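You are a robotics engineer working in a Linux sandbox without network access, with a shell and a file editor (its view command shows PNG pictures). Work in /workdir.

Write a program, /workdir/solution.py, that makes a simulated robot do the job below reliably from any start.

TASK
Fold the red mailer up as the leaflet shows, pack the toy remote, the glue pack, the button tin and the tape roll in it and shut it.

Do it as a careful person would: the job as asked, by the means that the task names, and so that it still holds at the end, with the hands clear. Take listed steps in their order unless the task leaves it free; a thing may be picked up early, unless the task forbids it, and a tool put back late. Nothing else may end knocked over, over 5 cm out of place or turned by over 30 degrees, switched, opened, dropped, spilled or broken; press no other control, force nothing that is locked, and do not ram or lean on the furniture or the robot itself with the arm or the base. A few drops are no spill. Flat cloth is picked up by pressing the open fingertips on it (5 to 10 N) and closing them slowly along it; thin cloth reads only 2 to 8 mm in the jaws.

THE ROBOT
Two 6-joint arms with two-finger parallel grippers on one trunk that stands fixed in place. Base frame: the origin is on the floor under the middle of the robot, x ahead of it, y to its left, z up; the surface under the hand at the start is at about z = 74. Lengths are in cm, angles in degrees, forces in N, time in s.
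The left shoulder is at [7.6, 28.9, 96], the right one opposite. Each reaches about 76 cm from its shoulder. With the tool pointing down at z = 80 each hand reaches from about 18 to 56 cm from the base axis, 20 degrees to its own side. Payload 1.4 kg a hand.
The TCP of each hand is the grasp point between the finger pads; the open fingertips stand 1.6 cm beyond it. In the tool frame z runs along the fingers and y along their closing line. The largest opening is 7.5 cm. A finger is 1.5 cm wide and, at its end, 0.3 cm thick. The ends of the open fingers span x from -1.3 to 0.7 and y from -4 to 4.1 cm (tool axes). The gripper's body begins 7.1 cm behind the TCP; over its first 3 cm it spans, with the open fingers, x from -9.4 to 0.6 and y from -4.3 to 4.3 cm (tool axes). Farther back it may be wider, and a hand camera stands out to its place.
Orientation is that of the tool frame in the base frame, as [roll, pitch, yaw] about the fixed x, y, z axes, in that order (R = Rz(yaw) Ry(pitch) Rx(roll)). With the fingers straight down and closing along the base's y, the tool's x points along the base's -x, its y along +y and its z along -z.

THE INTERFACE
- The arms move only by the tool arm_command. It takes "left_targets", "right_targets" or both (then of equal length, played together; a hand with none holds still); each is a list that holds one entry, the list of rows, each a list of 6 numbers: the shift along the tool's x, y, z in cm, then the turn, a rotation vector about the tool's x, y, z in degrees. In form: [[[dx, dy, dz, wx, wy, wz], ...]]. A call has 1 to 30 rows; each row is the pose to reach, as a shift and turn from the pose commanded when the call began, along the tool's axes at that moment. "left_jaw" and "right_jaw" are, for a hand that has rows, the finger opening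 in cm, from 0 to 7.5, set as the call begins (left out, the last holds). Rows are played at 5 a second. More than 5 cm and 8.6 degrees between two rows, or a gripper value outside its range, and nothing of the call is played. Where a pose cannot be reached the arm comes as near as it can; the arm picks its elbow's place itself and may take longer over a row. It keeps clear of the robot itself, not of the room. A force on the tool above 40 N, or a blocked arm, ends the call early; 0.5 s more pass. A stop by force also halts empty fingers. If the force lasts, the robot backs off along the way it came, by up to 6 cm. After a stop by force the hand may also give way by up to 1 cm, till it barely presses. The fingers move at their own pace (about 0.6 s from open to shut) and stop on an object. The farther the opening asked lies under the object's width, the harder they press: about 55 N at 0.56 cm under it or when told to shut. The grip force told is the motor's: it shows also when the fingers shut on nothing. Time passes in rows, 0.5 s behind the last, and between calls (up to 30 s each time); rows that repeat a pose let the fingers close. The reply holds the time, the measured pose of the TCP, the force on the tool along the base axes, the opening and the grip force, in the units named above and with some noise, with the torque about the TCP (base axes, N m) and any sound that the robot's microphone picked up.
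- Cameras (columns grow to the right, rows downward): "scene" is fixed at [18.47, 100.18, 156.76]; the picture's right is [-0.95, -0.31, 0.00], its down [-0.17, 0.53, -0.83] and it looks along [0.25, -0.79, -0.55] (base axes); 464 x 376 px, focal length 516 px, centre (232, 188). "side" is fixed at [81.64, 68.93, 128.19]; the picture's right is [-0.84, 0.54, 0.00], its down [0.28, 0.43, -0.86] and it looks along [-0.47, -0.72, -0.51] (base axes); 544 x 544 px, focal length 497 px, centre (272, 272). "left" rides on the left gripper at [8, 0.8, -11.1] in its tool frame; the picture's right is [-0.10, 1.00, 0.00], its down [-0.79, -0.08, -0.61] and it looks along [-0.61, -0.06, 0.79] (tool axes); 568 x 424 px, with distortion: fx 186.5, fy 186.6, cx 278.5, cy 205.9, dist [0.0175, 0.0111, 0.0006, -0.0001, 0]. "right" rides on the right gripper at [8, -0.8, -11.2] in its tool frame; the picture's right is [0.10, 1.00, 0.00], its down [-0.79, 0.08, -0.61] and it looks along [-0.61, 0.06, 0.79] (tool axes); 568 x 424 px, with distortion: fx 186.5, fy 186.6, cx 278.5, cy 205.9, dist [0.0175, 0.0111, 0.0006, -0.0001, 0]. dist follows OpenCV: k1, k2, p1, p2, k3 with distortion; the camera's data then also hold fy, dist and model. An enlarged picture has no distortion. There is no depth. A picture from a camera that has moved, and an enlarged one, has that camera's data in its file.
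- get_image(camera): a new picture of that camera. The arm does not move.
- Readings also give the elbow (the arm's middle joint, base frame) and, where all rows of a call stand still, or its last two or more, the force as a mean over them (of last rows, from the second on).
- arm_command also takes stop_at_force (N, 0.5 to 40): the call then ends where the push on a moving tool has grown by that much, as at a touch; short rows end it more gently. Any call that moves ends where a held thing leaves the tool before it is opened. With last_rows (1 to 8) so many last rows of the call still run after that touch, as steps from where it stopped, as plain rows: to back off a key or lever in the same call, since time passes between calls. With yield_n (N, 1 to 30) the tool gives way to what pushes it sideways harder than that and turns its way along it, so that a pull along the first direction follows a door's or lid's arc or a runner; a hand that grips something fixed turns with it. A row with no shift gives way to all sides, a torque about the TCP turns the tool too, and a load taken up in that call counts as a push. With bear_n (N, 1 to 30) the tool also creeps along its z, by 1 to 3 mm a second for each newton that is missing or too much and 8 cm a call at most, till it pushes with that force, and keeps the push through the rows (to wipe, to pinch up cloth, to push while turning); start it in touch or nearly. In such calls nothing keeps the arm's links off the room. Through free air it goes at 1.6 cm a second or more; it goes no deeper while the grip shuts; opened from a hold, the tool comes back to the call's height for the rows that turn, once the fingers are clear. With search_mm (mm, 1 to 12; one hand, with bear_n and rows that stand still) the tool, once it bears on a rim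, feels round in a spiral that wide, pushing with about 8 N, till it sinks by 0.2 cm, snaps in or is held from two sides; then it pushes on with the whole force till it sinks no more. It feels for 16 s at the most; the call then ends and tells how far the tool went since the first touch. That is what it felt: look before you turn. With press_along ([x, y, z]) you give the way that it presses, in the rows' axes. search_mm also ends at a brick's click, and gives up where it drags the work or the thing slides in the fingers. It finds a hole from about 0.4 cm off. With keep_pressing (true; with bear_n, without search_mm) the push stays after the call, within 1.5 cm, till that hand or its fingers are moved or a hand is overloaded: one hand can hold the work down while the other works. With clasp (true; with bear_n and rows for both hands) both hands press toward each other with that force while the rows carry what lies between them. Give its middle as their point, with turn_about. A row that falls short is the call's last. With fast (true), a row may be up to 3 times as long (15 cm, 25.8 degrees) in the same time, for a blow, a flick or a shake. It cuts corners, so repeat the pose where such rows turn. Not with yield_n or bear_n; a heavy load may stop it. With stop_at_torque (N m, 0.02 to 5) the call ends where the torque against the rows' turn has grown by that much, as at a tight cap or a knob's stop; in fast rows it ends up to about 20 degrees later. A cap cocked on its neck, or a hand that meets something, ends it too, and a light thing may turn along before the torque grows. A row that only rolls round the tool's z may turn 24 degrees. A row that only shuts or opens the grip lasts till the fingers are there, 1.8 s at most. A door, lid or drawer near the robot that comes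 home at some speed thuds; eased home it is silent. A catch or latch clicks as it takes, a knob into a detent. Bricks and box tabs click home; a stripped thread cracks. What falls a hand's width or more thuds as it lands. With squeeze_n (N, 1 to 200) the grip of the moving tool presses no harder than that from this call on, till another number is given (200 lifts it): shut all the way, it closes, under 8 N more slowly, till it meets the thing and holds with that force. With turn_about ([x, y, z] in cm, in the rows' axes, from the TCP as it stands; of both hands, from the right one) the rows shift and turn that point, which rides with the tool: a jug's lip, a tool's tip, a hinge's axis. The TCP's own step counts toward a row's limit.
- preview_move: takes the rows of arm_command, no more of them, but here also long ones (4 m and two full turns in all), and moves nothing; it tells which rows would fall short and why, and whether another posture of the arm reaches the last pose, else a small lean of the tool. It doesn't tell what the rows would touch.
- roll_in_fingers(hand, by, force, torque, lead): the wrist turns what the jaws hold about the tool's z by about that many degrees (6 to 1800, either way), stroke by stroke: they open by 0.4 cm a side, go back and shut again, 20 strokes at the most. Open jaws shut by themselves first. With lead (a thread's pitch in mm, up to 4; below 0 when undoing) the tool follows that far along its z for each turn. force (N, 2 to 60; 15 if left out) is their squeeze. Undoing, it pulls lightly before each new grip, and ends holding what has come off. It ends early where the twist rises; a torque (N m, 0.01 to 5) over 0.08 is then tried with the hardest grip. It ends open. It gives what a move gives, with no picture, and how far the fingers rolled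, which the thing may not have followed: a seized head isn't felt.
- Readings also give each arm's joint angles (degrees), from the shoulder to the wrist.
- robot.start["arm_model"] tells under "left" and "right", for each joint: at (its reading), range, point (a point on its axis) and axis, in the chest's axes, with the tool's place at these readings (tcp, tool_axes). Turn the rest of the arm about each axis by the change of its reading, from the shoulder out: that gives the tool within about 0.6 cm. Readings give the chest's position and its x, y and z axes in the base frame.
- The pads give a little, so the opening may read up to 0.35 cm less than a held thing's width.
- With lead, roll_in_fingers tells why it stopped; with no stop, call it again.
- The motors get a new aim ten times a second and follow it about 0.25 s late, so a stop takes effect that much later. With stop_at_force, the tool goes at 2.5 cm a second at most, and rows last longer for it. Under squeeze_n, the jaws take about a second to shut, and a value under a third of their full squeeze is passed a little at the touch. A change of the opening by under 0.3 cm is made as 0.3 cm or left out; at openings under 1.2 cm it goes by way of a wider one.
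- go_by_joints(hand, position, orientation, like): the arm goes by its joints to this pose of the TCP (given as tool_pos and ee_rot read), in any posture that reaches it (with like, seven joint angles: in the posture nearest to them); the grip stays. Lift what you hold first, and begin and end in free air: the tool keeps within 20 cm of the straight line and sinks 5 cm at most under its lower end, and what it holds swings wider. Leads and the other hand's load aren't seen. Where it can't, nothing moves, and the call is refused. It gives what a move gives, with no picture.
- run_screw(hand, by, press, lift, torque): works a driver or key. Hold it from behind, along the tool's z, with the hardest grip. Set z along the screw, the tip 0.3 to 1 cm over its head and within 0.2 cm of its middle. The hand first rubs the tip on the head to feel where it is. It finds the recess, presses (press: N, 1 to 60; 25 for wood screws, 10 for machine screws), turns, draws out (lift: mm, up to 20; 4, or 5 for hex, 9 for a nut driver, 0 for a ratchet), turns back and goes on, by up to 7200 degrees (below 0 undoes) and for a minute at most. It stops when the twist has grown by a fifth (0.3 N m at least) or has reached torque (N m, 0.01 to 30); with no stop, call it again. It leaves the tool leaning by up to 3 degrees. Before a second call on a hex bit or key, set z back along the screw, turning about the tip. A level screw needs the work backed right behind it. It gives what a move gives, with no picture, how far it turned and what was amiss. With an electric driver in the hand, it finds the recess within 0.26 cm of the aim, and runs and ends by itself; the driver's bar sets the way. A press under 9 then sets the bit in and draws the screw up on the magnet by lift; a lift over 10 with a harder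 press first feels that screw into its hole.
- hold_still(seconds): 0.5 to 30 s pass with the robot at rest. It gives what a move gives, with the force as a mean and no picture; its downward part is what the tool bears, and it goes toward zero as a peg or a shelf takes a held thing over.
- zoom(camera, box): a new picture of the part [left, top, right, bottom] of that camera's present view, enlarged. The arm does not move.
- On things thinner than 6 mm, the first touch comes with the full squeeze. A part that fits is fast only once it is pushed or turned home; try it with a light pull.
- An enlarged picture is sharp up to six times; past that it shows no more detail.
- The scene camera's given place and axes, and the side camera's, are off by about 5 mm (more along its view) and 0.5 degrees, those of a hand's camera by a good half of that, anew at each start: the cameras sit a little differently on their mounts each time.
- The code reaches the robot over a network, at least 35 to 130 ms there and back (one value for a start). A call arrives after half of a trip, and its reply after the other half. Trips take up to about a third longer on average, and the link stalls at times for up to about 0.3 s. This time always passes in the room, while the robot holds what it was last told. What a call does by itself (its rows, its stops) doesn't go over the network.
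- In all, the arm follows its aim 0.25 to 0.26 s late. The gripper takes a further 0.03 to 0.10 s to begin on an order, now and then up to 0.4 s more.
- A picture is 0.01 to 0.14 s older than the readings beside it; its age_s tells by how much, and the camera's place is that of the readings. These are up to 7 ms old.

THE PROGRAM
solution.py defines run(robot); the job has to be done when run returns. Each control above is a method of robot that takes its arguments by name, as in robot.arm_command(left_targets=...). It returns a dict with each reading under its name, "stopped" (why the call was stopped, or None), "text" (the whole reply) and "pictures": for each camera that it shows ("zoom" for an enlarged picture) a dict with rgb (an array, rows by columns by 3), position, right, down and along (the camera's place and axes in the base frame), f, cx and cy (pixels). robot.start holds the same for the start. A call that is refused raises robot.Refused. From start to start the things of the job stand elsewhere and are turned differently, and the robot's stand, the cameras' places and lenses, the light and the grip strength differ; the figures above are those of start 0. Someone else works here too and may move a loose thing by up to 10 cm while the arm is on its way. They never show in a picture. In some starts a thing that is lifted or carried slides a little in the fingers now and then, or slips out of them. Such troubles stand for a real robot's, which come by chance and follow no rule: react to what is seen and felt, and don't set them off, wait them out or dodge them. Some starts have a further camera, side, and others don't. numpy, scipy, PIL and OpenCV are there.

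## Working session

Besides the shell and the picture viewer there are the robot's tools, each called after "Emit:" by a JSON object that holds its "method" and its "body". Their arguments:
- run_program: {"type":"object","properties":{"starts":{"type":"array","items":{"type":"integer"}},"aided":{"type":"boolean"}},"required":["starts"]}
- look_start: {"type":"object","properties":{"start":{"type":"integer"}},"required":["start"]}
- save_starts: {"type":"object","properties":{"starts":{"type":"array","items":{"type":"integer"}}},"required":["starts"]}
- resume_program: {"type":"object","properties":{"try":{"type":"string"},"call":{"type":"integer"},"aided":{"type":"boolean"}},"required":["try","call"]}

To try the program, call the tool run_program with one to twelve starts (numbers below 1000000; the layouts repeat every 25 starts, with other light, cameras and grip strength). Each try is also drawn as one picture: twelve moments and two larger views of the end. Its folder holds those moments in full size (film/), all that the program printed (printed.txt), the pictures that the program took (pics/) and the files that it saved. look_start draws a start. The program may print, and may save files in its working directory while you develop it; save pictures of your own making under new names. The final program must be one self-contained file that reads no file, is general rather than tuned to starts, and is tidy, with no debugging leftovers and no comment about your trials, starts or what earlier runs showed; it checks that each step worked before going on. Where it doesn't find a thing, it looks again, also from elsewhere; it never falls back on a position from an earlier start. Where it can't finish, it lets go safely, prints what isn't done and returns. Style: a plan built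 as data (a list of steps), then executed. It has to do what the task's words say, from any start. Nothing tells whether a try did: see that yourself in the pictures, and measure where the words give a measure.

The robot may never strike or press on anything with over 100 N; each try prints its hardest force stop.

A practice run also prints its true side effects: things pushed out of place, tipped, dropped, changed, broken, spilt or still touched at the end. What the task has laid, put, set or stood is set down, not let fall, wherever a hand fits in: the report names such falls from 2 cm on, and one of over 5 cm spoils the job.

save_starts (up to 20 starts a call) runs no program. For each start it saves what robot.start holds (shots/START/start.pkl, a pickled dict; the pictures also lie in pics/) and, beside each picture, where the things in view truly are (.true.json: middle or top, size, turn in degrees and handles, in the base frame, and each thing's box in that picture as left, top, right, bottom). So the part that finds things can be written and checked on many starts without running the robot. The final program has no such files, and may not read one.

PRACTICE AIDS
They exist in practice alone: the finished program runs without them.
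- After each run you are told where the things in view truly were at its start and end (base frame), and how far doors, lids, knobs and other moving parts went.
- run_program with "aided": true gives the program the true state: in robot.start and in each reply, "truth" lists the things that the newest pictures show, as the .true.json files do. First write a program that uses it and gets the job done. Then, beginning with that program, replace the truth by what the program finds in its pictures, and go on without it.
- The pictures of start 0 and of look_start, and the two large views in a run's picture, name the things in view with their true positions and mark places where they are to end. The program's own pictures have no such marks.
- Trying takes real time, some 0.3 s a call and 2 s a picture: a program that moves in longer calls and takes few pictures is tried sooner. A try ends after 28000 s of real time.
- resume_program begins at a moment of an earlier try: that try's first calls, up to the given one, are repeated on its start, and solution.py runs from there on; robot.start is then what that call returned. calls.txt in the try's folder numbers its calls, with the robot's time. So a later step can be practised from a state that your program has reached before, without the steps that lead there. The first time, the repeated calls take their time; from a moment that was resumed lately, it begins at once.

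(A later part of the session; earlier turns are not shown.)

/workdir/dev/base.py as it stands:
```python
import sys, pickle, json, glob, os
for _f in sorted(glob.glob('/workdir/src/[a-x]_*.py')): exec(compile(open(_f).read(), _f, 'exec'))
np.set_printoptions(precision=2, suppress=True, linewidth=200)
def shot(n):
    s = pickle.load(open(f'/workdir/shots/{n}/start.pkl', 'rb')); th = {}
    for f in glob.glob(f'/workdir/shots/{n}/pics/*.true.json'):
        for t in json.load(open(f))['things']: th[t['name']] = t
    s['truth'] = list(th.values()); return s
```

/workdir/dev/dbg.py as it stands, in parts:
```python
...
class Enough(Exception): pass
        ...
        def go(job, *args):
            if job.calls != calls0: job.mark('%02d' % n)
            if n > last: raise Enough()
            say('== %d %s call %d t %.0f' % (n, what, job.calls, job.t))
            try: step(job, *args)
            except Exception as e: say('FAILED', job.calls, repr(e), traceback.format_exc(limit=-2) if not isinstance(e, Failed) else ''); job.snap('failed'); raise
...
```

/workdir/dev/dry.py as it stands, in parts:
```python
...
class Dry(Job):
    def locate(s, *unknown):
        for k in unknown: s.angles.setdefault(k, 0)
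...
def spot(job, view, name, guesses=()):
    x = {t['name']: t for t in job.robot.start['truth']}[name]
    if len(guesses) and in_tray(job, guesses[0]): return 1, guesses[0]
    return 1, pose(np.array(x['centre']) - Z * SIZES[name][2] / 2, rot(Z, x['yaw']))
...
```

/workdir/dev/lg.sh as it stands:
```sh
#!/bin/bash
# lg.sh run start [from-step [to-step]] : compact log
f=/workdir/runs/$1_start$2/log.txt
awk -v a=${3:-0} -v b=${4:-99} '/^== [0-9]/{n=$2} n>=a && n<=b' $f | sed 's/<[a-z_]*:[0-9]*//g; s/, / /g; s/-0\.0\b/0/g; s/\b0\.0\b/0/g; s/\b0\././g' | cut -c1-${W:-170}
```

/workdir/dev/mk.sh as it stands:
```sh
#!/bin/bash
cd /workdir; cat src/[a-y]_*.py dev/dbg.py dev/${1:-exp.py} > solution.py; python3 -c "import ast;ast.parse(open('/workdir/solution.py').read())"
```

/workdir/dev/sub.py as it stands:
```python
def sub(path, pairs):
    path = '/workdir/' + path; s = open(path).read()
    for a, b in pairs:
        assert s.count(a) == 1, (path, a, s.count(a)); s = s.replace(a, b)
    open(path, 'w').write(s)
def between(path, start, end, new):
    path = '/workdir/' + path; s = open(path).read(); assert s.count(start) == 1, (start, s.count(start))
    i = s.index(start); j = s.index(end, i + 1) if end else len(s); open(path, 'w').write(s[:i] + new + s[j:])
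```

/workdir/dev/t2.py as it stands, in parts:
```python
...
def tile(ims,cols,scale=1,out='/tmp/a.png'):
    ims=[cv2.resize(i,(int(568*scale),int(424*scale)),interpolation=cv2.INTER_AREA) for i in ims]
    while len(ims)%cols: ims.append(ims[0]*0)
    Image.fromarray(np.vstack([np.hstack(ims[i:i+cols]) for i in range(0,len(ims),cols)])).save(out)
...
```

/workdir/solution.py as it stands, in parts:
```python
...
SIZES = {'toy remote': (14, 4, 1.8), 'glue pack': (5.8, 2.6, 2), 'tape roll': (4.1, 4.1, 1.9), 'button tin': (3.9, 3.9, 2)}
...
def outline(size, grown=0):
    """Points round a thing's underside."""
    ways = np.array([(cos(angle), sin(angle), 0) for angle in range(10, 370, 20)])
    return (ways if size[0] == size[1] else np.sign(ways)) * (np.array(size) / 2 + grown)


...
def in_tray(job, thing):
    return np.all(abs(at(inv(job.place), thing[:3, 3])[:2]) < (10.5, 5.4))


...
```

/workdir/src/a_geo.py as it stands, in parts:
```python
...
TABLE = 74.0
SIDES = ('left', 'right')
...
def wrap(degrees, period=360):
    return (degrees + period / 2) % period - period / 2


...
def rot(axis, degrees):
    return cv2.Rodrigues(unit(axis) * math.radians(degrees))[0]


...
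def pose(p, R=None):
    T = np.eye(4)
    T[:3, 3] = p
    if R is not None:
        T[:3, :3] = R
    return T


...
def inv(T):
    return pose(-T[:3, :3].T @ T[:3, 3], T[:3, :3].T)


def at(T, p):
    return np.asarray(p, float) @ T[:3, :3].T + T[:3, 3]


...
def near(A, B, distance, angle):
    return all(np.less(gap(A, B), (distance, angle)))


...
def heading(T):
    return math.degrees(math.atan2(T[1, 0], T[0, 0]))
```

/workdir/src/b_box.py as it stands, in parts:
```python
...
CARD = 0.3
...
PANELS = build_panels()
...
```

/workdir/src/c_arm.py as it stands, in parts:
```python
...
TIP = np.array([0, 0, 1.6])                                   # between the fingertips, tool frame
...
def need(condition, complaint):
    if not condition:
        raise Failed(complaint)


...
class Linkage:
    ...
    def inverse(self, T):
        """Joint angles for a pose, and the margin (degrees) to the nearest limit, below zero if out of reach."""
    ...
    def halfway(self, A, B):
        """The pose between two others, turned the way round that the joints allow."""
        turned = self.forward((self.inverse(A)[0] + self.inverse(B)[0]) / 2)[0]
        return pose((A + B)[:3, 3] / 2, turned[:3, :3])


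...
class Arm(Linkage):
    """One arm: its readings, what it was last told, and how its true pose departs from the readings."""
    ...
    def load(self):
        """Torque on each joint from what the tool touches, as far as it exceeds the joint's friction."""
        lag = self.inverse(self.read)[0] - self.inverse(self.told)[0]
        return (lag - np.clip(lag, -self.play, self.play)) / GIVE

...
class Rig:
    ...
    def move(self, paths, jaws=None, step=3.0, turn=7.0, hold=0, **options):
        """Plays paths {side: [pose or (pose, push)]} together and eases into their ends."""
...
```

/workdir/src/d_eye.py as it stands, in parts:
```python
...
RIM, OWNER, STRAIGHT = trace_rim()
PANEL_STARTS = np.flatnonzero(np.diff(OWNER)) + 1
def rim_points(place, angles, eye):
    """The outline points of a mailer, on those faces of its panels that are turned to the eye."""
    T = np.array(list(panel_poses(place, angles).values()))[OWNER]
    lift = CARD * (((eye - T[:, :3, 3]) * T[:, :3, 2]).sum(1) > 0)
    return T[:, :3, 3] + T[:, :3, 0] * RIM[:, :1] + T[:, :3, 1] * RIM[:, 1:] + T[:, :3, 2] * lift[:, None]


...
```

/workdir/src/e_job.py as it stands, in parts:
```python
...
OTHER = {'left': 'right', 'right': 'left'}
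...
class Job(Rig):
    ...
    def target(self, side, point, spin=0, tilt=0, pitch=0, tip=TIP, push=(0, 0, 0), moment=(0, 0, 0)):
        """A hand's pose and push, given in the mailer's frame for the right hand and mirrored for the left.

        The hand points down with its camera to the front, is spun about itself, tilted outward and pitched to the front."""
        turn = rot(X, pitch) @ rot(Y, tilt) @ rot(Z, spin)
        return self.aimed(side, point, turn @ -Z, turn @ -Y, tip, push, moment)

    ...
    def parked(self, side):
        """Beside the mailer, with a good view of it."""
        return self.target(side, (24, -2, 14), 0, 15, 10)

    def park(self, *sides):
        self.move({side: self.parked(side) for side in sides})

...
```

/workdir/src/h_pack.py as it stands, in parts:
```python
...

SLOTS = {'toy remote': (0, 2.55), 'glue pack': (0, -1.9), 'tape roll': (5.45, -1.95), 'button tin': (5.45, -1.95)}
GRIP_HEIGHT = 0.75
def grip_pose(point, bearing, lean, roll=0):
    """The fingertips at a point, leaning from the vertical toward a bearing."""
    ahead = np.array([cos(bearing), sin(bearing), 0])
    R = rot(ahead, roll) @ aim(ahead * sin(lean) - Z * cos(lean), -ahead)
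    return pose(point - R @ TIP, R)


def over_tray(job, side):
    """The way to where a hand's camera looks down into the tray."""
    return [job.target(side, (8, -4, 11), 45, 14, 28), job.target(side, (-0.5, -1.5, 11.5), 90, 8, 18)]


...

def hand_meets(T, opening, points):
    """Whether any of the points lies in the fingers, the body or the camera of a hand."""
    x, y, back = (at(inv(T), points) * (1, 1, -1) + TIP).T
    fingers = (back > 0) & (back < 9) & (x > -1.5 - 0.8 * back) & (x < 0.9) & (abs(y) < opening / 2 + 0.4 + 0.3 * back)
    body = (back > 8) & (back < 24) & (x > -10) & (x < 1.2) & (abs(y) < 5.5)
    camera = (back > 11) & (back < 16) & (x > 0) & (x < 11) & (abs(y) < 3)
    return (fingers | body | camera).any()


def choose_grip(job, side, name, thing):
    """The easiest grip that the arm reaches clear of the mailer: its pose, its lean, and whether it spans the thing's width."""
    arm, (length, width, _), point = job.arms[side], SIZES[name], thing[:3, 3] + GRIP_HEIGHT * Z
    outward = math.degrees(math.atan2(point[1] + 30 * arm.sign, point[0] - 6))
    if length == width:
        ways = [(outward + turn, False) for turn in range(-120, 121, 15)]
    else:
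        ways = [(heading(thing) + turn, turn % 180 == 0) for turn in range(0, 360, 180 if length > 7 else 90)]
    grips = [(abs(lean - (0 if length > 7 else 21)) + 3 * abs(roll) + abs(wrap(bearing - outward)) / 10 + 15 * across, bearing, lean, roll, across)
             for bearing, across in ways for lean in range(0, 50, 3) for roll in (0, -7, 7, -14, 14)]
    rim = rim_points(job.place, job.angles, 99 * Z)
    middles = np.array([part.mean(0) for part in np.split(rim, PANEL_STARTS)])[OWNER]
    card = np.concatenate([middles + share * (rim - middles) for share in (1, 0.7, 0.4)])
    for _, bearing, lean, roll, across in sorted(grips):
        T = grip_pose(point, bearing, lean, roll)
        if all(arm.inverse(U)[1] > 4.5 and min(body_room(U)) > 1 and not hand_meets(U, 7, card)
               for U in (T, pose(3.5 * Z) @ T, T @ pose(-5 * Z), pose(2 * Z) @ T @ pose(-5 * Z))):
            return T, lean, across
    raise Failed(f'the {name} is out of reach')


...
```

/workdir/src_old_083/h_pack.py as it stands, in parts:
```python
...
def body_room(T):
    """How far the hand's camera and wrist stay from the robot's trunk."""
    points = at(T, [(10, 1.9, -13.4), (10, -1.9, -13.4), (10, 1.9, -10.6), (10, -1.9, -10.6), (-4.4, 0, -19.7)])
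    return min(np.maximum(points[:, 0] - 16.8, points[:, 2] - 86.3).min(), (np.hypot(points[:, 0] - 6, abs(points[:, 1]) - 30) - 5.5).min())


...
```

View /tmp/o.png

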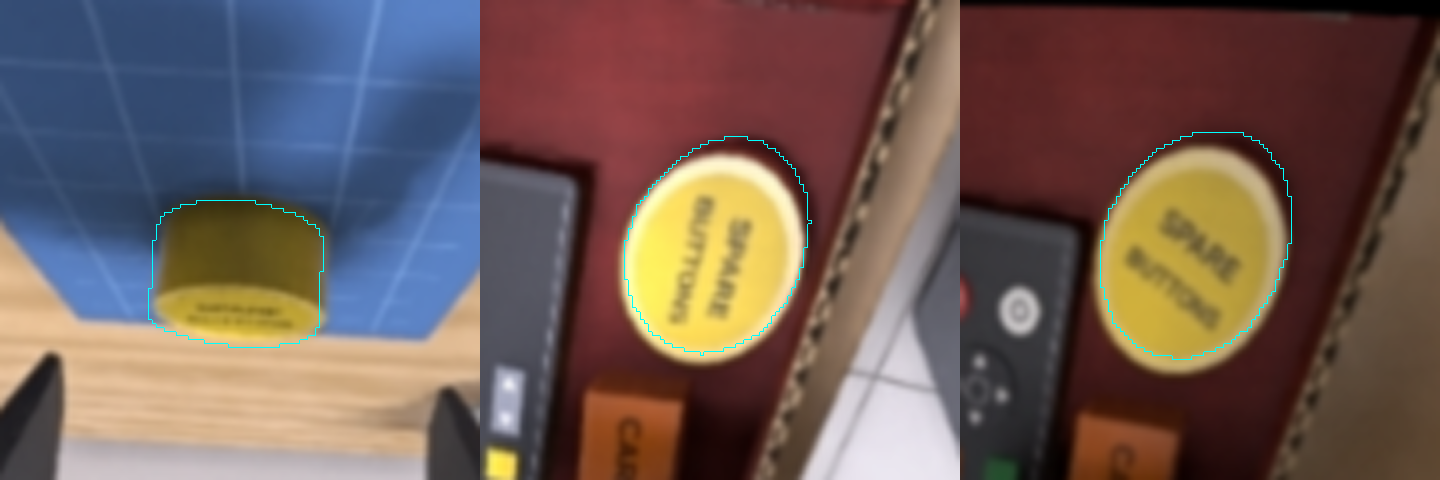

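```bash
cd /workdir; cat > /tmp/e.py <<'EOF'
exec(open('/workdir/dev/sub.py').read())
p = 'src/h_pack.py'
sub(p, [
("SLOTS = {'toy remote': (0, 2.55), 'glue pack': (0, -1.9), 'tape roll': (5.45, -1.95), 'button tin': (5.45, -1.95)}",
 "SLOTS = {'toy remote': (0, 2.65), 'glue pack': (0, -1.9), 'tape roll': (5.5, -1.65), 'button tin': (5.4, -1.6)}"),
])
s = open(p).read()
a, b = s.index('def over_tray'), s.index('def hand_meets')
s = s[:a] + '''def view_of_tray(job, side):
    """Takes a hand to where its camera looks down into the tray, and back; returns that view."""
    between = job.target(side, (8, -4, 11), 45, 14, 28)
    job.move({side: [between, job.target(side, (-0.5, -1.5, 11.5), 90, 8, 18)]}, {side: 6}, hold=1)
    view = job.view(side)
    job.move({side: [between, job.parked(side)]})
    return view


def lookouts(job):
    """Takes the hands from one lookout over the table to the next; gives the views at each."""
    for x, y, z, bearing, lean in ((40, 30, 18, 0, 10), (44, 44, 18, 0, 32), (36, 44, 18, 30, 12), (42, 30, 22, -5, 42)):
        job.move({side: grip_pose((x, -arm.sign * y, TABLE + z), -arm.sign * bearing, lean) for side, arm in job.arms.items()},
                 dict.fromkeys(SIDES, 0), hold=1)
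        yield list(map(job.view, SIDES))
    job.park(*SIDES)
    yield list(map(job.view, SIDES))
    for side in SIDES:
        yield [view_of_tray(job, side)]


def look_for(job, name):
    best, thing = 0, None
    for views in lookouts(job):
        best, thing = max([(best, thing), *(spot(job, view, name) for view in views)], key=lambda fit: fit[0])
        if best > 0.68:
            break
    need(best > 0.4, f'the {name} is not seen')
    return thing


def lies_well(job, name, thing):
    """Whether a thing lies about in its slot, clear of where the wings and the tuck flap go."""
    u, v, _ = at(inv(job.place) @ thing, outline(SIZES[name])).T
    (slot_u, slot_v), (length, width, _) = SLOTS[name], SIZES[name]
    in_slot = abs(abs(u) - slot_u).max() < length / 2 + 1.5 and abs(v - slot_v).max() < width / 2 + 1.5
    return in_slot and abs(u).max() < 8.6 and v.min() > -4.6


''' + s[b:]
a, b = s.index('def choose_grip'), len(s)
s = s[:a] + '''def way_in(job, name, thing, grip, across):
    """The pose from which the hand comes to a grip, and its opening: narrow and from above within the tray."""
    if in_tray(job, thing):
        return pose(7 * Z) @ grip, SIZES[name][across] + 1.3
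    return grip @ pose(-5 * Z), min(7.5, SIZES[name][across] + 3)


def choose_grip(job, side, name, thing):
    """The easiest grip, if any, that the arm reaches clear of the mailer: its pose, its lean, and whether it spans the thing's width."""
    arm, (length, width, _), point = job.arms[side], SIZES[name], thing[:3, 3] + GRIP_HEIGHT * Z
    outward = heading(job.place) + 90 if in_tray(job, thing) else math.degrees(math.atan2(point[1] + 30 * arm.sign, point[0] - 6))
    if length == width:
        ways = [(outward + turn, False) for turn in range(-120, 121, 15)]
    else:
        ways = [(heading(thing) + turn, turn % 180 == 0) for turn in range(0, 360, 180 if length > 7 else 90)]
    grips = [(abs(lean - (0 if length > 7 else 21)) + 3 * abs(roll) + abs(wrap(bearing - outward)) / 10 + 15 * across,
              bearing, lean, roll, across) for bearing, across in ways for lean in range(0, 50, 3) for roll in (0, -7, 7, -14, 14, -21, 21)]
    rim = rim_points(job.place, job.angles, 99 * Z)
    middles = np.array([part.mean(0) for part in np.split(rim, PANEL_STARTS)])[OWNER]
    card = np.concatenate([middles + share * (rim - middles) for share in (1, 0.7, 0.4)])
    for _, bearing, lean, roll, across in sorted(grips):
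        T = grip_pose(point, bearing, lean, roll)
        hover, opening = way_in(job, name, thing, T, across)
        if all(arm.inverse(U)[1] > 4.5 and min(body_room(U)) > 1 and not hand_meets(U, opening, card)
               for U in (T, pose(3.5 * Z) @ T, hover, pose(2 * Z) @ hover)):
            return T, lean, across
    return None


def pick_up(job, side, name, thing):
    """Looks at a thing from close by and grips it gently; returns the grip's lean and whether it spans the width."""
    arm, looked_from = job.arms[side], None
    for _ in range(4):
        choice = choose_grip(job, side, name, thing)
        need(choice, f'the {name} is out of reach')
        T, lean, across = choice
        hover, opening = way_in(job, name, thing, T, across)
        if looked_from is not None and near(looked_from, hover, 1.5, 9):
            break
        job.move({side: [pose(2 * Z) @ hover, hover]}, {side: 7.5}, hold=1)
        looked_from = hover
        if not in_tray(job, thing):
            quality, thing = spot(job, job.view(side), name, [thing])
            need(quality > 0.5, f'the {name} is not where it was seen')
    job.move({side: hover}, {side: opening})
    job.move({side: T}, step=1.2, hold=1)
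    job.move({side: T}, hold=1)
    job.move({side: T}, {side: 0}, hold=10, squeeze_n=10)
    need(1.4 < arm.width < SIZES[name][across] + 1, f'the hand missed the {name}')
    job.carrier = side
    return lean, across


def put_in(job, side, name, lean, across):
    """Carries the gripped thing over the wall, sets it down on the floor and lets go; returns where it should lie."""
    arm, size, (u, v) = job.arms[side], SIZES[name], SLOTS[name]
    u = -u if u and any(abs(thing[0, 3] - arm.sign * u) < 2.5 for thing in job.packed.values()) else u
    way = (90, lean if size[0] > 7 else min(lean, 27), 22) if across else (0, -1.4 * u, 21)
    above, inside, low = (-0.5, 0.4, 1.6) if size[0] > 7 else (-3.8, -2.5, -2.4) if not across else (-2, -1.9, -1.9)
    grasp, held = inv(grip_pose(GRIP_HEIGHT * Z, 0, lean)) @ pose(0, rot(Z, 0 if across else 90)), arm.width

    def carried(v, z, u=1.1 * u):
        T = job.target(side, (u, v, z), *way, tip=grasp[:3, 3] * (1, arm.sign, 1))[0]
        return pose((TABLE + z - at(T @ grasp, outline(size))[:, 2].min()) * Z) @ T

    def carry(path, **options):
        job.move({side: path}, **options)
        need(arm.width > held - 0.7, f'the {name} slipped out of the fingers')

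    out = abs(at(inv(job.place) @ arm.goal, TIP)[0])
    if out > 16:
        lifted, beside = pose(3.5 * Z) @ arm.goal, carried(-6, 4.3, 26)
        round_the_lid = pose(arm.sign * np.clip(29 - out, 0, 5) * job.place[:3, 0]) @ arm.halfway(lifted, beside)
        carry([pose(1.5 * Z) @ arm.goal, lifted, round_the_lid, beside])
        carry([carried(-6, 7.5, 23), carried(-5, 7.5, u + 5.5), carried(above, 7.5)])
    else:
        carry([pose(2 * Z) @ arm.goal, pose(8 * Z) @ arm.goal, carried(above, 7.5)])
    over, down = carried(v, 0.8, u), carried(v, CARD, u)
    carry([carried(inside, 6.3), carried(low, 2.5), carried((low + v) / 2, 1.1), over], step=1, hold=2)
    carry([over], hold=2)
    carry([down, (down, np.r_[-1.5 * Z, 0, 0, 0])], hold=1)
    job.carrier = None
    job.move({side: down}, {side: max(held, size[across]) + 0.7}, hold=3, squeeze_n=200)
    job.move({side: [carried((v + low) / 2, 2.5, u), carried(inside, 6.3), carried(above, 8.5)]}, step=1.5)
    return job.place @ pose([arm.sign * u, v, CARD])


def pack(job, name):
    """Finds a thing and puts it in the tray; looks how it lies there and, if need be, takes it again."""
    job.locate()
    thing = look_for(job, name)
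    side = 'left' if thing[1, 3] > job.place[1, 3] else 'right'
    job.park(OTHER[side])
    for moves_left in (2, 1, 0):
        if in_tray(job, thing):
            quality, thing = spot(job, view_of_tray(job, side), name, [thing])
            need(quality > 0.3 and in_tray(job, thing), f'the {name} is not in the tray')
            if not moves_left or lies_well(job, name, thing) or not choose_grip(job, side, name, thing):
                break
        thing = put_in(job, side, name, *pick_up(job, side, name, thing))
    job.packed[name] = inv(job.place) @ thing
'''
open(p, 'w').write(s)
EOF
python3 /tmp/e.py; bash dev/mk.sh; cat > /tmp/t7.py <<'EOF'
exec(open('/workdir/dev/base.py').read())
import time
d = pickle.load(open(glob.glob('/workdir/runs/100_start4/state_20_*.pkl')[0], 'rb'))
class J: pass
job = J(); job.__dict__.update(d); job.arms = {}
for k, a in d['arms'].items(): job.arms[k] = Arm.__new__(Arm); job.arms[k].__dict__.update(a)
for name, spots in (('button tin', [(5.7, -3, 0), (6.8, -2, 0), (7.7, -3, 0), (3, -3, 0), (5, 0.5, 0), (5, 2.5, 0)]), ('glue pack', [(0, -3.6, 0), (2, -2, 30), (1, -1, 90), (4, -2.5, 60)]), ('toy remote', [(0, -0.5, 0), (0, 0.5, 15), (2.5, 2.5, 0), (0, -2, 5), (-2.5, 1, -10)])):
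    for u, v, yaw in spots:
        for side in ('right', 'left'):
            thing = job.place @ pose([u * job.arms[side].sign, v, CARD], rot(Z, yaw)); t = time.time(); c = choose_grip(job, side, name, thing)
            print(name, side[0], (u, v, yaw), lies_well(job, name, thing), c and ((job.place[:3, :3].T @ c[0][:3, 2]).round(2).tolist(), (job.place[:3, :3].T @ c[0][:3, 1]).round(2).tolist(), c[1:]), '%.1fs' % (time.time() - t))
EOF
python3 /tmp/t7.py; W=200 dev/lg.sh 100 1 10 10 | head -16
```

```text
button tin r (5.7, -3, 0) False ([0.12, 0.26, -0.96], [-0.99, 0.0, -0.12], (15, False)) 0.1s
button tin l (5.7, -3, 0) False ([-0.12, 0.26, -0.96], [-0.99, 0.0, 0.12], (15, False)) 0.1s
button tin r (6.8, -2, 0) False None 0.5s
button tin l (6.8, -2, 0) False None 0.5s
button tin r (7.7, -3, 0) False None 0.5s
button tin l (7.7, -3, 0) False None 0.5s
button tin r (3, -3, 0) False ([0.0, 0.31, -0.95], [-1.0, 0.0, 0.0], (18, False)) 0.0s
button tin l (3, -3, 0) False ([0.0, 0.31, -0.95], [-1.0, 0.0, 0.0], (18, False)) 0.0s
button tin r (5, 0.5, 0) False ([0.0, 0.54, -0.84], [-1.0, 0.0, 0.0], (33, False)) 0.0s
button tin l (5, 0.5, 0) False ([0.0, 0.54, -0.84], [-1.0, 0.0, 0.0], (33, False)) 0.0s
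button tin r (5, 2.5, 0) False ([0.09, 0.67, -0.74], [-0.99, 0.0, -0.12], (42, False)) 0.2s
button tin l (5, 2.5, 0) False ([-0.09, 0.67, -0.74], [-0.99, 0.0, 0.12], (42, False)) 0.2s
glue pack r (0, -3.6, 0) False ([0.0, 0.16, -0.99], [-1.0, 0.0, 0.0], (9, False)) 0.0s
glue pack l (0, -3.6, 0) False ([0.0, 0.16, -0.99], [-1.0, 0.0, 0.0], (9, False)) 0.0s
glue pack r (2, -2, 30) False None 0.1s
glue pack l (2, -2, 30) False None 0.1s
glue pack r (1, -1, 90) False ([0.0, 0.41, -0.91], [-1.0, 0.0, -0.0], (24, True)) 0.0s
glue pack l (1, -1, 90) False ([0.0, 0.41, -0.91], [-1.0, 0.0, -0.0], (24, True)) 0.0s
glue pack r (4, -2.5, 60) False None 0.1s
glue pack l (4, -2.5, 60) False None 0.1s
toy remote r (0, -0.5, 0) False None 0.0s
toy remote l (0, -0.5, 0) False None 0.0s
toy remote r (0, 0.5, 15) False None 0.1s
toy remote l (0, 0.5, 15) False None 0.1s
toy remote r (2.5, 2.5, 0) False None 0.0s
toy remote l (2.5, 2.5, 0) False None 0.0s
toy remote r (0, -2, 5) False None 0.0s
toy remote l (0, -2, 5) False None 0.0s
toy remote r (-2.5, 1, -10) False None 0.0s
toy remote l (-2.5, 1, -10) False ([0.3, 0.19, -0.94], [0.17, 0.96, 0.24], (15, True)) 0.0s
== 10 fold the right back ear in call 220 t 267
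  [222 hold_wall:9] front=88 LT=7 d(-.1 0 -1) |l e[0 -.1 .1] w0.24 F[1.4 .1 -9.3]
  [224 fold_back_ear:10] front=80 LT=7 d(-.2 -.3 0) up2.0/5 |r e[.2 0 -.1] w0.00 |l e[-.1 -.4 -.2] w0.24
  [226 fold_back_ear:12] front=81 LT=7 d(-.8 -.5 0) up1.8/5 |r e[.4 0 -.3] w0.00 F[-1.3 -.2 -.1]
  [228 fold_back_ear:13] front=93 LT=7 d(-.7 -.6 1) |l e[-.6 -.7 .1] w0.24 F[2.7 .5 -12.7]
  [230 fold_back_ear:14] front=93 LT=7 d(-.7 -.6 1) |r e[-.3 -.1 -.6] w0.00 F[0 -.1 0]
  [232 fold_back_ear:15] front=93 LT=7 d(-.7 -.6 1) |r e[-.8 .2 .5] w0.00 F[0 .1 .1]
  [233 fold_back_ear:16]  |r e[0 0 -.2] w0.00
  <236 locate fold_back_ear:18 t=286> (38.2 .1 -92) ag .80 front=93 LT=7 d(-.2 0 0) | err
  <239 measure right back ear -1 true 0>
FAILED 239 Failed('the back ear springs back too far') 
== recover call 240
  [242 let_go:8] front=92 LT=7 d(-.1 0 -1) |l e[-.1 .3 .2] w0.24
  [244 let_go:9] front=86 LT=7 d(-.1 0 0) |l e[.2 .1 .1] w2.76
  [245 let_go:14]  |l e[-.2 -.3 0] w2.76
  [246 let_go:8]  |r e[0 -.1 -.1] w0.00
```

```bash
cd /workdir; cat > /tmp/t8.py <<'EOF'
exec(open('/tmp/t7.py').read().split('for name, spots')[0])
rim = rim_points(job.place, job.angles, 99 * Z)
middles = np.array([part.mean(0) for part in np.split(rim, PANEL_STARTS)])[OWNER]
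card = np.concatenate([middles + share * (rim - middles) for share in (1, 0.7, 0.4)]); own = np.tile(OWNER, 3); names = list(PANELS)
arm = job.arms['left']
for name, u, v, bs, leans, rolls, across in (('toy remote', 0, -0.5, (90, -90), (0, 15), (0, -7, 7, -14, 14), True), ('toy remote', 2.5, 2.5, (90, -90), (0,), (-14, 14, -21, 21), True), ('button tin', 6.8, -2, (0, -30, 30), (21,), (0, 14, -14), False)):
    thing = job.place @ pose([u * arm.sign, v, CARD])
    for b in bs:
      for lean in leans:
        for roll in rolls:
            T = grip_pose(thing[:3, 3] + GRIP_HEIGHT * Z, heading(job.place) + 90 + b, lean, roll); hover, opening = way_in(job, name, thing, T, across); out = []
            for U in (T, pose(3.5 * Z) @ T, hover, pose(2 * Z) @ hover):
                out.append('%3.0f %s' % (arm.inverse(U)[1], ','.join(sorted({names[o] for p, o in zip(card, own) if hand_meets(U, opening, p[None])})) if hand_meets(U, opening, card) else '-'))
            print(name, u, v, b, lean, roll, out)
EOF
python3 /tmp/t8.py; grep -n "def parts" -A22 dev/model.py | head -50
```

```text
toy remote 0 -0.5 90 0 0 ['-11 tuck', '-11 tuck', '-11 tuck', '-11 tuck']
toy remote 0 -0.5 90 0 -7 ['-13 front', '-13 -', '-13 -', '-13 -']
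toy remote 0 -0.5 90 0 7 [' -9 left wing,lid,tuck', ' -9 left wing,lid,tuck', ' -9 left wing,lid,tuck', ' -9 lid,tuck']
toy remote 0 -0.5 90 0 -14 ['-15 front', '-15 -', '-15 -', '-15 -']
toy remote 0 -0.5 90 0 14 [' -7 back,left wing,lid,right wing,tuck', ' -7 left wing,lid,right wing,tuck', ' -7 left wing,lid,tuck', ' -7 lid,tuck']
toy remote 0 -0.5 90 15 0 ['-17 tuck', '-17 tuck', '-17 tuck', '-17 tuck']
toy remote 0 -0.5 90 15 -7 ['-20 front', '-20 -', '-20 -', '-20 -']
toy remote 0 -0.5 90 15 7 ['-14 lid,tuck', '-14 lid,tuck', '-14 lid,tuck', '-14 lid,tuck']
toy remote 0 -0.5 90 15 -14 ['-23 front', '-23 -', '-23 -', '-23 -']
toy remote 0 -0.5 90 15 14 ['-11 back,floor,lid,right wing,tuck', '-11 lid,right wing,tuck', '-11 lid,tuck', '-16 lid,tuck']
toy remote 0 -0.5 -90 0 0 [' 32 tuck', ' 26 tuck', ' 20 tuck', ' 16 tuck']
toy remote 0 -0.5 -90 0 -7 [' 20 lid,right wing,tuck', ' 15 lid,right wing,tuck', '  9 lid,right wing,tuck', '  4 lid,tuck']
toy remote 0 -0.5 -90 0 7 [' 42 front', ' 36 -', ' 30 -', ' 26 -']
toy remote 0 -0.5 -90 0 -14 ['  3 back,left wing,lid,right wing,tuck', ' -1 left wing,lid,right wing,tuck', ' -6 lid,right wing,tuck', ' -8 lid,tuck']
toy remote 0 -0.5 -90 0 14 [' 50 front', ' 45 -', ' 39 -', ' 35 -']
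toy remote 0 -0.5 -90 15 0 [' 52 tuck', ' 46 tuck', ' 40 tuck', ' 36 tuck']
toy remote 0 -0.5 -90 15 -7 [' 42 lid,tuck', ' 36 lid,tuck', ' 30 lid,tuck', ' 26 lid,tuck']
toy remote 0 -0.5 -90 15 7 [' 61 front', ' 55 -', ' 49 -', ' 45 -']
toy remote 0 -0.5 -90 15 -14 [' 31 back,floor,left wing,lid,tuck', ' 25 left wing,lid,tuck', ' 19 lid,tuck', ' 15 lid,tuck']
toy remote 0 -0.5 -90 15 14 [' 71 front', ' 64 -', ' 58 -', ' 54 -']
toy remote 2.5 2.5 90 0 -14 [' -9 back,left wing,lid', ' -9 back,left wing,lid', ' -9 lid,tuck', ' -9 lid,tuck']
toy remote 2.5 2.5 90 0 14 [' -3 back,left wing,lid,tuck', ' -3 back,left wing,lid,tuck', ' -3 left wing,lid,tuck', ' -3 lid,tuck']
toy remote 2.5 2.5 90 0 -21 ['-10 back', '-10 back,lid', '-10 lid', '-10 lid']
toy remote 2.5 2.5 90 0 21 [' -0 back,floor,left wing,lid,tuck', ' -0 back,left wing,lid,tuck', ' -4 left wing,lid,tuck', ' -9 lid,tuck']
toy remote 2.5 2.5 -90 0 -14 [' -2 back,left wing,lid,tuck', ' -5 back,left wing,lid,tuck', ' -9 lid,tuck', '-13 lid,tuck']
toy remote 2.5 2.5 -90 0 14 [' 51 back,lid', ' 46 back,lid', ' 40 lid,tuck', ' 36 lid,tuck']
toy remote 2.5 2.5 -90 0 -21 ['-20 back,floor,left wing,lid,tuck', '-23 back,left wing,lid,tuck', '-27 lid,tuck', '-30 lid,tuck']
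toy remote 2.5 2.5 -90 0 21 [' 61 -', ' 55 back,lid', ' 49 -', ' 45 -']
button tin 6.8 -2 0 21 0 [' 64 left front ear,left inner,left outer,left top', ' 64 left inner,left top', ' 57 -', ' 52 -']
button tin 6.8 -2 0 21 14 [' 54 left inner', ' 48 -', ' 42 -', ' 38 -']
button tin 6.8 -2 0 21 -14 [' 53 left front ear,left inner,left outer,left top', ' 54 left front ear,left inner,left outer,left top', ' 57 -', ' 59 -']
button tin 6.8 -2 -30 21 0 [' 61 front,left front ear,left inner,left outer,left top,lid', ' 63 left inner,left top,lid,tuck', ' 62 tuck', ' 58 tuck']
button tin 6.8 -2 -30 21 14 [' 64 floor,front,left front ear,left inner,left outer,left top', ' 66 front,left inner', ' 59 -', ' 55 -']
button tin 6.8 -2 -30 21 -14 [' 59 front,left back ear,left front ear,left inner,left outer,left top,left wing,lid', ' 61 left inner,left outer,left top,left wing,lid,tuck', ' 63 tuck', ' 61 tuck']
button tin 6.8 -2 30 21 0 [' 48 front,left front ear,left inner,left outer,left top,lid', ' 48 left inner,left top,lid,tuck', ' 44 tuck', ' 40 tuck']
button tin 6.8 -2 30 21 14 [' 35 floor,front,left inner,left top,lid,tuck', ' 29 lid,tuck', ' 23 lid,tuck', ' 19 tuck']
button tin 6.8 -2 30 21 -14 [' 49 front,left front ear,left inner,left outer,left top', ' 49 front,left front ear,left inner,left outer,left top', ' 49 -', ' 49 -']
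18:def parts(K,T,jaw):
19-    q,m=K.inverse(T); F,p,a=K.forward(q); W=at(F,K.wrist); o=-a[4]*np.sign(a[4]@(W-p[4]))
20-    return {'f+':at(F,_F+[0,jaw/2,0]),'f-':at(F,_F*[1,-1,1]-[0,jaw/2,0]),'body':at(F,_B),'wrist':at(F,_W),'cam':at(F,_C),
21-      'motor':_cyl(W+3*o,W+8.8*o,3.0),'j4':_cyl(p[3]-3.5*a[3],p[3]+3.5*a[3],3.2),'fore':_cyl(p[3],p[2],3.6,1.6),'upper':_cyl(p[1],p[2],4.2,2.5)},q,m
22-def panel_dist(P,poses):
23-    out={}
24-    for n,T in poses.items():
25-        q=at(inv(T),P); o=PANELS[n][3]; lo,hi=o.min(0),o.max(0)
26-        near=(np.abs(q[:,2]-.15)<3)&(q[:,0]>lo[0]-3)&(q[:,0]<hi[0]+3)&(q[:,1]>lo[1]-3)&(q[:,1]<hi[1]+3)
27-        if not near.any(): continue
28-        q=q[near]; h=cv2.convexHull(o.astype(np.float32))[:,0].astype(float); e=np.roll(h,-1,0)-h; nn=np.stack([e[:,1],-e[:,0]],1)/np.linalg.norm(e,axis=1)[:,None]
29-        d=np.maximum(0,((q[:,None,:2]-h[None])*nn[None]).sum(-1).max(1)); out[n]=float(np.hypot(d,np.maximum(0,np.abs(q[:,2]-.15)-.15)).min())
30-    return out
31-def clear(KS,hands,M,ang,lim=1.0):
32-    S={k:parts(KS[k],*v) for k,v in hands.items()}; poses=panel_poses(M,ang); msg=[]
33-    for k,(pp,q,m) in S.items():
34-        if m<4: msg.append('%s LIMIT %.0f %s'%(k[0],m,q.round(0)))
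35-        for n,P in pp.items():
36-            if n in('upper','elbow'): continue
37-            if n[0]!='f' or n=='fore':
38-                if P[:,2].min()<TABLE+1.2: msg.append('%s.%s/table %.1f'%(k[0],n,P[:,2].min()-TABLE))
39-            for pn,d in panel_dist(P,poses).items():
40-                if d<lim: msg.append('%s.%s/%s %.1f'%(k[0],n,pn.replace('right ','R').replace('left ','L'),d))
```

```bash
cd /workdir; cat > /tmp/e.py <<'EOF'
exec(open('/workdir/dev/sub.py').read())
sub('src/h_pack.py', [
("not hand_meets(U, opening, card)", "not hand_meets(U, opening - brush, card)"),
("""    for _, bearing, lean, roll, across in sorted(grips):
""", """    brush = 1.6 * in_tray(job, thing)                         # between the walls the fingers may brush the card
    for _, bearing, lean, roll, across in sorted(grips):
"""),
])
EOF
python3 /tmp/e.py; bash dev/mk.sh; python3 /tmp/t7.py | grep -v " r (" | cut -c1-120; for l in 4; do FULL=1 timeout 500 python3 dev/dry.py $l 41 0 -88 18 21 2>&1 | tail -25 | cut -c1-150; done
```

```text
button tin l (5.7, -3, 0) False ([0.0, 0.31, -0.95], [-1.0, 0.0, 0.0], (18, False)) 0.0s
button tin l (6.8, -2, 0) False ([-0.11, 0.36, -0.93], [-0.99, 0.0, 0.12], (21, False)) 0.0s
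button tin l (7.7, -3, 0) False None 0.5s
button tin l (3, -3, 0) False ([0.0, 0.31, -0.95], [-1.0, 0.0, 0.0], (18, False)) 0.0s
button tin l (5, 0.5, 0) False ([0.0, 0.54, -0.84], [-1.0, 0.0, 0.0], (33, False)) 0.0s
button tin l (5, 2.5, 0) False ([0.0, 0.67, -0.74], [-1.0, 0.0, 0.0], (42, False)) 0.1s
glue pack l (0, -3.6, 0) False ([0.0, 0.16, -0.99], [-1.0, 0.0, 0.0], (9, False)) 0.0s
glue pack l (2, -2, 30) False None 0.1s
glue pack l (1, -1, 90) False ([0.0, 0.41, -0.91], [-1.0, 0.0, -0.0], (24, True)) 0.0s
glue pack l (4, -2.5, 60) False None 0.2s
toy remote l (0, -0.5, 0) False ([0.0, 0.12, -0.99], [0.0, 0.99, 0.12], (0, True)) 0.0s
toy remote l (0, 0.5, 15) False ([0.24, 0.3, -0.92], [-0.25, 0.94, 0.24], (18, True)) 0.0s
toy remote l (2.5, 2.5, 0) False ([0.0, 0.36, -0.93], [0.0, 0.93, 0.36], (0, True)) 0.0s
toy remote l (0, -2, 5) False None 0.1s
toy remote l (-2.5, 1, -10) False ([0.04, 0.24, -0.97], [0.17, 0.96, 0.24], (0, True)) 0.0s
BOX 20 carry:1<put_in:25<pack:12<dry:9<<module>:80 0.4 right motor tuck tip [ 5.3 -1.3  2.2]
BOX 20 carry:1<put_in:26<pack:12<dry:9<<module>:80 0.4 right motor tuck tip [ 5.3 -1.3  2.2]
BOX 20 carry:1<put_in:27<pack:12<dry:9<<module>:80 0.3 right motor tuck tip [ 5.3 -1.3  1.7]
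BOX 20 put_in:29<pack:12<dry:9<<module>:80 0.3 right motor tuck tip [ 5.3 -1.3  1.7]
BOX 20 put_in:30<pack:12<dry:9<<module>:80 0.6 right motor tuck tip [ 5.3 -1.5  2.8]
BOX 21 carry:1<put_in:25<pack:12<dry:9<<module>:80 0.6 left body lid tip [-5.4 -1.5  2. ]
BOX 21 carry:1<put_in:26<pack:12<dry:9<<module>:80 0.6 left body lid tip [-5.4 -1.5  2. ]
BOX 21 carry:1<put_in:27<pack:12<dry:9<<module>:80 0.6 left body lid tip [-5.4 -1.5  1.5]
BOX 21 put_in:29<pack:12<dry:9<<module>:80 0.6 left body lid tip [-5.4 -1.5  1.5]
BOX 21 put_in:30<pack:12<dry:9<<module>:80 0.8 left body lid tip [-5.4 -1.7  2.6]
```

Emit:
{"method": "run_program", "body": {"starts": [4,7,8,10,12,17,19,20,21,22,23,24], "aided": true}}

```text
start 4: the program ran to its end; ended at 858 s after 629 calls; force stops 0; side effects: none; picture: runs/101_start4/film.png
truly, at the start (base frame, cm): red mailer middle [46.3, 1.7, 74.1], turned -114.0 degrees; toy remote middle [58.4, 34.3, 75.7], turned -126.0 degrees; red mailer inside top [46.7, 1.5, 74.3], turned -114.0 degrees; glue pack middle [59.9, -39.2, 75.8], turned 78.0 degrees; button tin middle [70.9, -39.9, 75.8], turned 86.0 degrees; tape roll middle [66.3, 44.6, 75.7], turned -38.0 degrees; red mailer right inner wall middle [38.1, -16.7, 74.1], turned to 0.0 degrees (shut 90.0, open 0.0); red mailer right wall top middle [39.4, -13.8, 74.1], turned to 0.0 degrees (shut 90.0, open 0.0); red mailer right outer wall middle [40.7, -10.9, 74.1], turned to -0.0 degrees (shut 90.0, open 0.0); red mailer right front ear middle [33.6, -6.7, 74.1], turned to -0.0 degrees (shut 90.0, open 0.0); red mailer right back ear middle [48.6, -13.4, 74.1], turned to 0.0 degrees (shut 90.0, open 0.0); red mailer right lid wing middle [56.6,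 -15.8, 74.1], turned to 0.0 degrees (shut 90.0, open 0.0); red mailer front wall middle [38.8, 5.1, 74.1], turned to -0.0 degrees (shut 90.0, open 0.0); red mailer back wall middle [53.9, -1.7, 74.1], turned to -0.0 degrees (shut 90.0, open 0.0); red mailer lid middle [61.4, -5.0, 74.1], turned to -0.0 degrees (shut 90.0, open 0.0); red mailer tuck flap middle [68.5, -8.2, 74.1], turned to -0.0 degrees (shut 90.0, open 0.0)
truly, at the end (base frame, cm): red mailer middle [41.8, 0.0, 74.1], turned -85.0 degrees; toy remote middle [44.9, -0.1, 75.2], turned 95.0 degrees; red mailer inside top [42.2, 0.0, 74.3], turned -85.0 degrees; glue pack middle [39.6, -0.9, 75.3], turned 95.0 degrees; button tin middle [39.7, -6.4, 75.3], turned 92.0 degrees; tape roll middle [39.7, 5.6, 75.2], turned -46.0 degrees; red mailer right wall top middle [42.6, -10.5, 80.0], turned to 85.8 degrees (shut 90.0, open 0.0); red mailer left wall top middle [41.0, 10.5, 80.0], turned to 87.3 degrees (shut 90.0, open 0.0); red mailer right outer wall middle [42.7, -10.8, 77.1], turned to 89.5 degrees (shut 90.0, open 0.0); red mailer right front ear middle [39.6, -10.7, 76.9], turned to 89.5 degrees (shut 90.0, open 0.0); red mailer left outer wall middle [40.9, 10.8, 77.1], turned to 89.5 degrees (shut 90.0, open 0.0); red mailer right inner wall middle [42.6, -10.1, 77.2], turned to 93.5 degrees (shut 90.0, open 0.0); red mailer left front ear middle [37.9, 10.2, 76.9], turned to 89.5 degrees (shut 90.0, open 0.0); red mailer right lid wing middle [42.6, -9.2, 77.6], turned to 102.3 degrees (shut 90.0, open 0.0); red mailer left inner wall middle [41.0, 10.1, 77.1], turned to 91.9 degrees (shut 90.0, open 0.0); red mailer right back ear middle [45.6, -10.3, 76.9], turned to 89.5 degrees (shut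 90.0, open 0.0)
truly, parts that move: red mailer right inner wall turns from 90 (shut) to 0 (open) degrees: 0 at the start, 0 to 110.4 on the way, 93.5 at the end; red mailer right wall top turns from 90 (shut) to 0 (open) degrees: 0 at the start, 0 to 98.8 on the way, 85.8 at the end; red mailer right outer wall turns from 90 (shut) to 0 (open) degrees: -0 at the start, -0 to 90.4 on the way, 89.5 at the end; red mailer right front ear turns from 90 (shut) to 0 (open) degrees: -0 at the start, -9.1 to 153.5 on the way, 89.5 at the end; red mailer right back ear turns from 90 (shut) to 0 (open) degrees: 0 at the start, 0 to 155.6 on the way, 89.5 at the end; red mailer right lid wing turns from 90 (shut) to 0 (open) degrees: 0 at the start, 0 to 172 on the way, 102.3 at the end; red mailer front wall turns from 90 (shut) to 0 (open) degrees: -0 at the start, -0 to 140.7 on the way, 89.2 at the end; red mailer back wall turns from 90 (shut) to 0 (open) degrees: -0 at the start, -0 to 91.3 on the way, 91.2 at the end
all done t 856

start 7: the program ran to its end; ended at 719 s after 617 calls; force stops 0; side effects: none; picture: runs/101_start7/film.png
truly, at the start (base frame, cm): red mailer middle [47.3, -1.6, 74.1], turned -81.0 degrees; toy remote middle [59.5, 33.4, 75.7], turned 171.0 degrees; red mailer inside top [47.7, -1.5, 74.3], turned -81.0 degrees; glue pack middle [56.5, -43.6, 75.8], turned 65.0 degrees; button tin middle [67.0, -46.8, 75.8], turned 73.0 degrees; tape roll middle [72.2, 30.9, 75.7], turned -101.0 degrees; red mailer right front ear middle [41.3, -15.6, 74.1], turned to -0.0 degrees (shut 90.0, open 0.0); red mailer right outer wall middle [49.5, -15.1, 74.1], turned to -0.0 degrees (shut 90.0, open 0.0); red mailer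 right wall top middle [50.0, -18.3, 74.1], turned to 0.0 degrees (shut 90.0, open 0.0); red mailer front wall middle [39.1, -2.9, 74.1], turned to -0.0 degrees (shut 90.0, open 0.0); red mailer right inner wall middle [50.5, -21.5, 74.1], turned to 0.0 degrees (shut 90.0, open 0.0); red mailer right back ear middle [57.4, -13.0, 74.1], turned to 0.0 degrees (shut 90.0, open 0.0); red mailer back wall middle [55.5, -0.3, 74.1], turned to -0.0 degrees (shut 90.0, open 0.0); red mailer left front ear middle [37.2, 9.8, 74.1], turned to -0.0 degrees (shut 90.0, open 0.0); red mailer right lid wing middle [65.5, -10.6, 74.1], turned to 0.0 degrees (shut 90.0, open 0.0); red mailer left outer wall middle [45.1, 12.0, 74.1], turned to -0.0 degrees (shut 90.0, open 0.0)
truly, at the end (base frame, cm): red mailer middle [40.3, 0.7, 74.1], turned -88.0 degrees; toy remote middle [42.7, 1.1, 75.2], turned 92.0 degrees; red mailer inside top [40.7, 0.7, 74.3], turned -88.0 degrees; glue pack middle [38.1, 1.2, 75.3], turned 97.0 degrees; button tin middle [38.6, -5.0, 75.3], turned 87.0 degrees; tape roll middle [72.2, 30.9, 75.7], turned -101.0 degrees; red mailer right lid wing middle [46.2, -10.9, 85.3], turned to 0.8 degrees (shut 90.0, open 0.0); red mailer left lid wing middle [45.3, 12.7, 85.3], turned to 0.4 degrees (shut 90.0, open 0.0); red mailer right wall top middle [40.7, -9.8, 80.0], turned to 87.7 degrees (shut 90.0, open 0.0); red mailer left wall top middle [39.9, 11.2, 80.0], turned to 80.3 degrees (shut 90.0, open 0.0); red mailer right outer wall middle [40.7, -10.1, 77.1], turned to 89.5 degrees (shut 90.0, open 0.0); red mailer left outer wall middle [39.9, 11.6, 77.1], turned to 89.6 degrees (shut 90.0, open 0.0); red mailer left front ear middle [36.8,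 11.1, 76.9], turned to 89.5 degrees (shut 90.0, open 0.0); red mailer right front ear middle [37.6, -9.9, 76.9], turned to 89.5 degrees (shut 90.0, open 0.0); red mailer right inner wall middle [40.7, -9.4, 77.1], turned to 91.6 degrees (shut 90.0, open 0.0); red mailer left inner wall middle [39.9, 10.9, 77.2], turned to 98.9 degrees (shut 90.0, open 0.0)
truly, parts that move: red mailer right front ear turns from 90 (shut) to 0 (open) degrees: -0 at the start, -12.2 to 151 on the way, 89.5 at the end; red mailer right outer wall turns from 90 (shut) to 0 (open) degrees: -0 at the start, -0 to 90.5 on the way, 89.5 at the end; red mailer right wall top turns from 90 (shut) to 0 (open) degrees: 0 at the start, 0 to 99 on the way, 87.7 at the end; red mailer front wall turns from 90 (shut) to 0 (open) degrees: -0 at the start, -0 to 142.1 on the way, 89.3 at the end; red mailer right inner wall turns from 90 (shut) to 0 (open) degrees: 0 at the start, 0 to 110.9 on the way, 91.6 at the end; red mailer right back ear turns from 90 (shut) to 0 (open) degrees: 0 at the start, 0 to 163 on the way, 89.5 at the end; red mailer back wall turns from 90 (shut) to 0 (open) degrees: -0 at the start, -0.1 to 89.3 on the way, 89.3 at the end; red mailer left front ear turns from 90 (shut) to 0 (open) degrees: -0 at the start, -12.2 to 151.3 on the way, 89.5 at the end
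Trying to pack the tape roll: the tape roll is not where it was seen.
Trying to pack the tape roll: the tape roll is not where it was seen.
Trying to pack the tape roll: the tape roll is not where it was seen.
Trying to pack the tape roll: the tape roll is not where it was seen.
not done: pack the tape roll t 719

start 8: the program ran to its end; ended at 848 s after 645 calls; force stops 0; side effects: none; picture: runs/101_start8/film.png
truly, at the start (base frame, cm): red mailer middle [35.2, 3.0, 74.1], turned -84.0 degrees; toy remote middle [55.6, 33.7, 75.7], turned -25.0 degrees; red mailer inside top [35.6, 3.1, 74.3], turned -84.0 degrees; glue pack middle [54.3, -34.2, 75.8], turned -54.0 degrees; button tin middle [46.4, -41.9, 75.8], turned -46.0 degrees; tape roll middle [44.0, 39.6, 75.7], turned 63.0 degrees; red mailer left wall top middle [33.4, 19.9, 74.1], turned to 0.0 degrees (shut 90.0, open 0.0); red mailer left outer wall middle [33.7, 16.7, 74.1], turned to -0.0 degrees (shut 90.0, open 0.0); red mailer left inner wall middle [33.1, 23.1, 74.1], turned to 0.0 degrees (shut 90.0, open 0.0); red mailer left back ear middle [42.0, 16.7, 74.1], turned to 0.0 degrees (shut 90.0, open 0.0); red mailer left front ear middle [25.7, 14.9, 74.1], turned to -0.0 degrees (shut 90.0, open 0.0); red mailer right front ear middle [28.5, -10.6, 74.1], turned to -0.0 degrees (shut 90.0, open 0.0); red mailer right wall top middle [37.0, -13.9, 74.1], turned to 0.0 degrees (shut 90.0, open 0.0); red mailer right inner wall middle [37.4, -17.0, 74.1], turned to 0.0 degrees (shut 90.0, open 0.0); red mailer right outer wall middle [36.7, -10.6, 74.1], turned to -0.0 degrees (shut 90.0, open 0.0); red mailer left lid wing middle [50.4, 16.5, 74.1], turned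 to 0.0 degrees (shut 90.0, open 0.0)
truly, at the end (base frame, cm): red mailer middle [40.4, -2.6, 74.1], turned -84.0 degrees; toy remote middle [42.5, -2.2, 75.2], turned -85.0 degrees; red mailer inside top [40.8, -2.6, 74.3], turned -84.0 degrees; glue pack middle [38.7, -3.3, 75.3], turned -83.0 degrees; button tin middle [39.0, -8.5, 75.3], turned -27.0 degrees; tape roll middle [37.7, 2.9, 75.2], turned 56.0 degrees; red mailer right wall top middle [41.5, -13.1, 80.0], turned to 87.0 degrees (shut 90.0, open 0.0); red mailer left wall top middle [39.3, 7.8, 80.0], turned to 80.8 degrees (shut 90.0, open 0.0); red mailer right front ear middle [38.5, -13.4, 76.9], turned to 89.5 degrees (shut 90.0, open 0.0); red mailer right outer wall middle [41.6, -13.4, 77.1], turned to 89.5 degrees (shut 90.0, open 0.0); red mailer left outer wall middle [39.3, 8.2, 77.1], turned to 89.6 degrees (shut 90.0, open 0.0); red mailer left front ear middle [36.3, 7.5, 76.9], turned to 89.5 degrees (shut 90.0, open 0.0); red mailer right inner wall middle [41.5, -12.7, 77.1], turned to 92.3 degrees (shut 90.0, open 0.0); red mailer left inner wall middle [39.4, 7.4, 77.2], turned to 98.4 degrees (shut 90.0, open 0.0); red mailer right lid wing middle [41.5, -11.8, 77.6], turned to 102.2 degrees (shut 90.0, open 0.0); red mailer left lid wing middle [39.6, 6.6, 77.6], turned to 102.4 degrees (shut 90.0, open 0.0)
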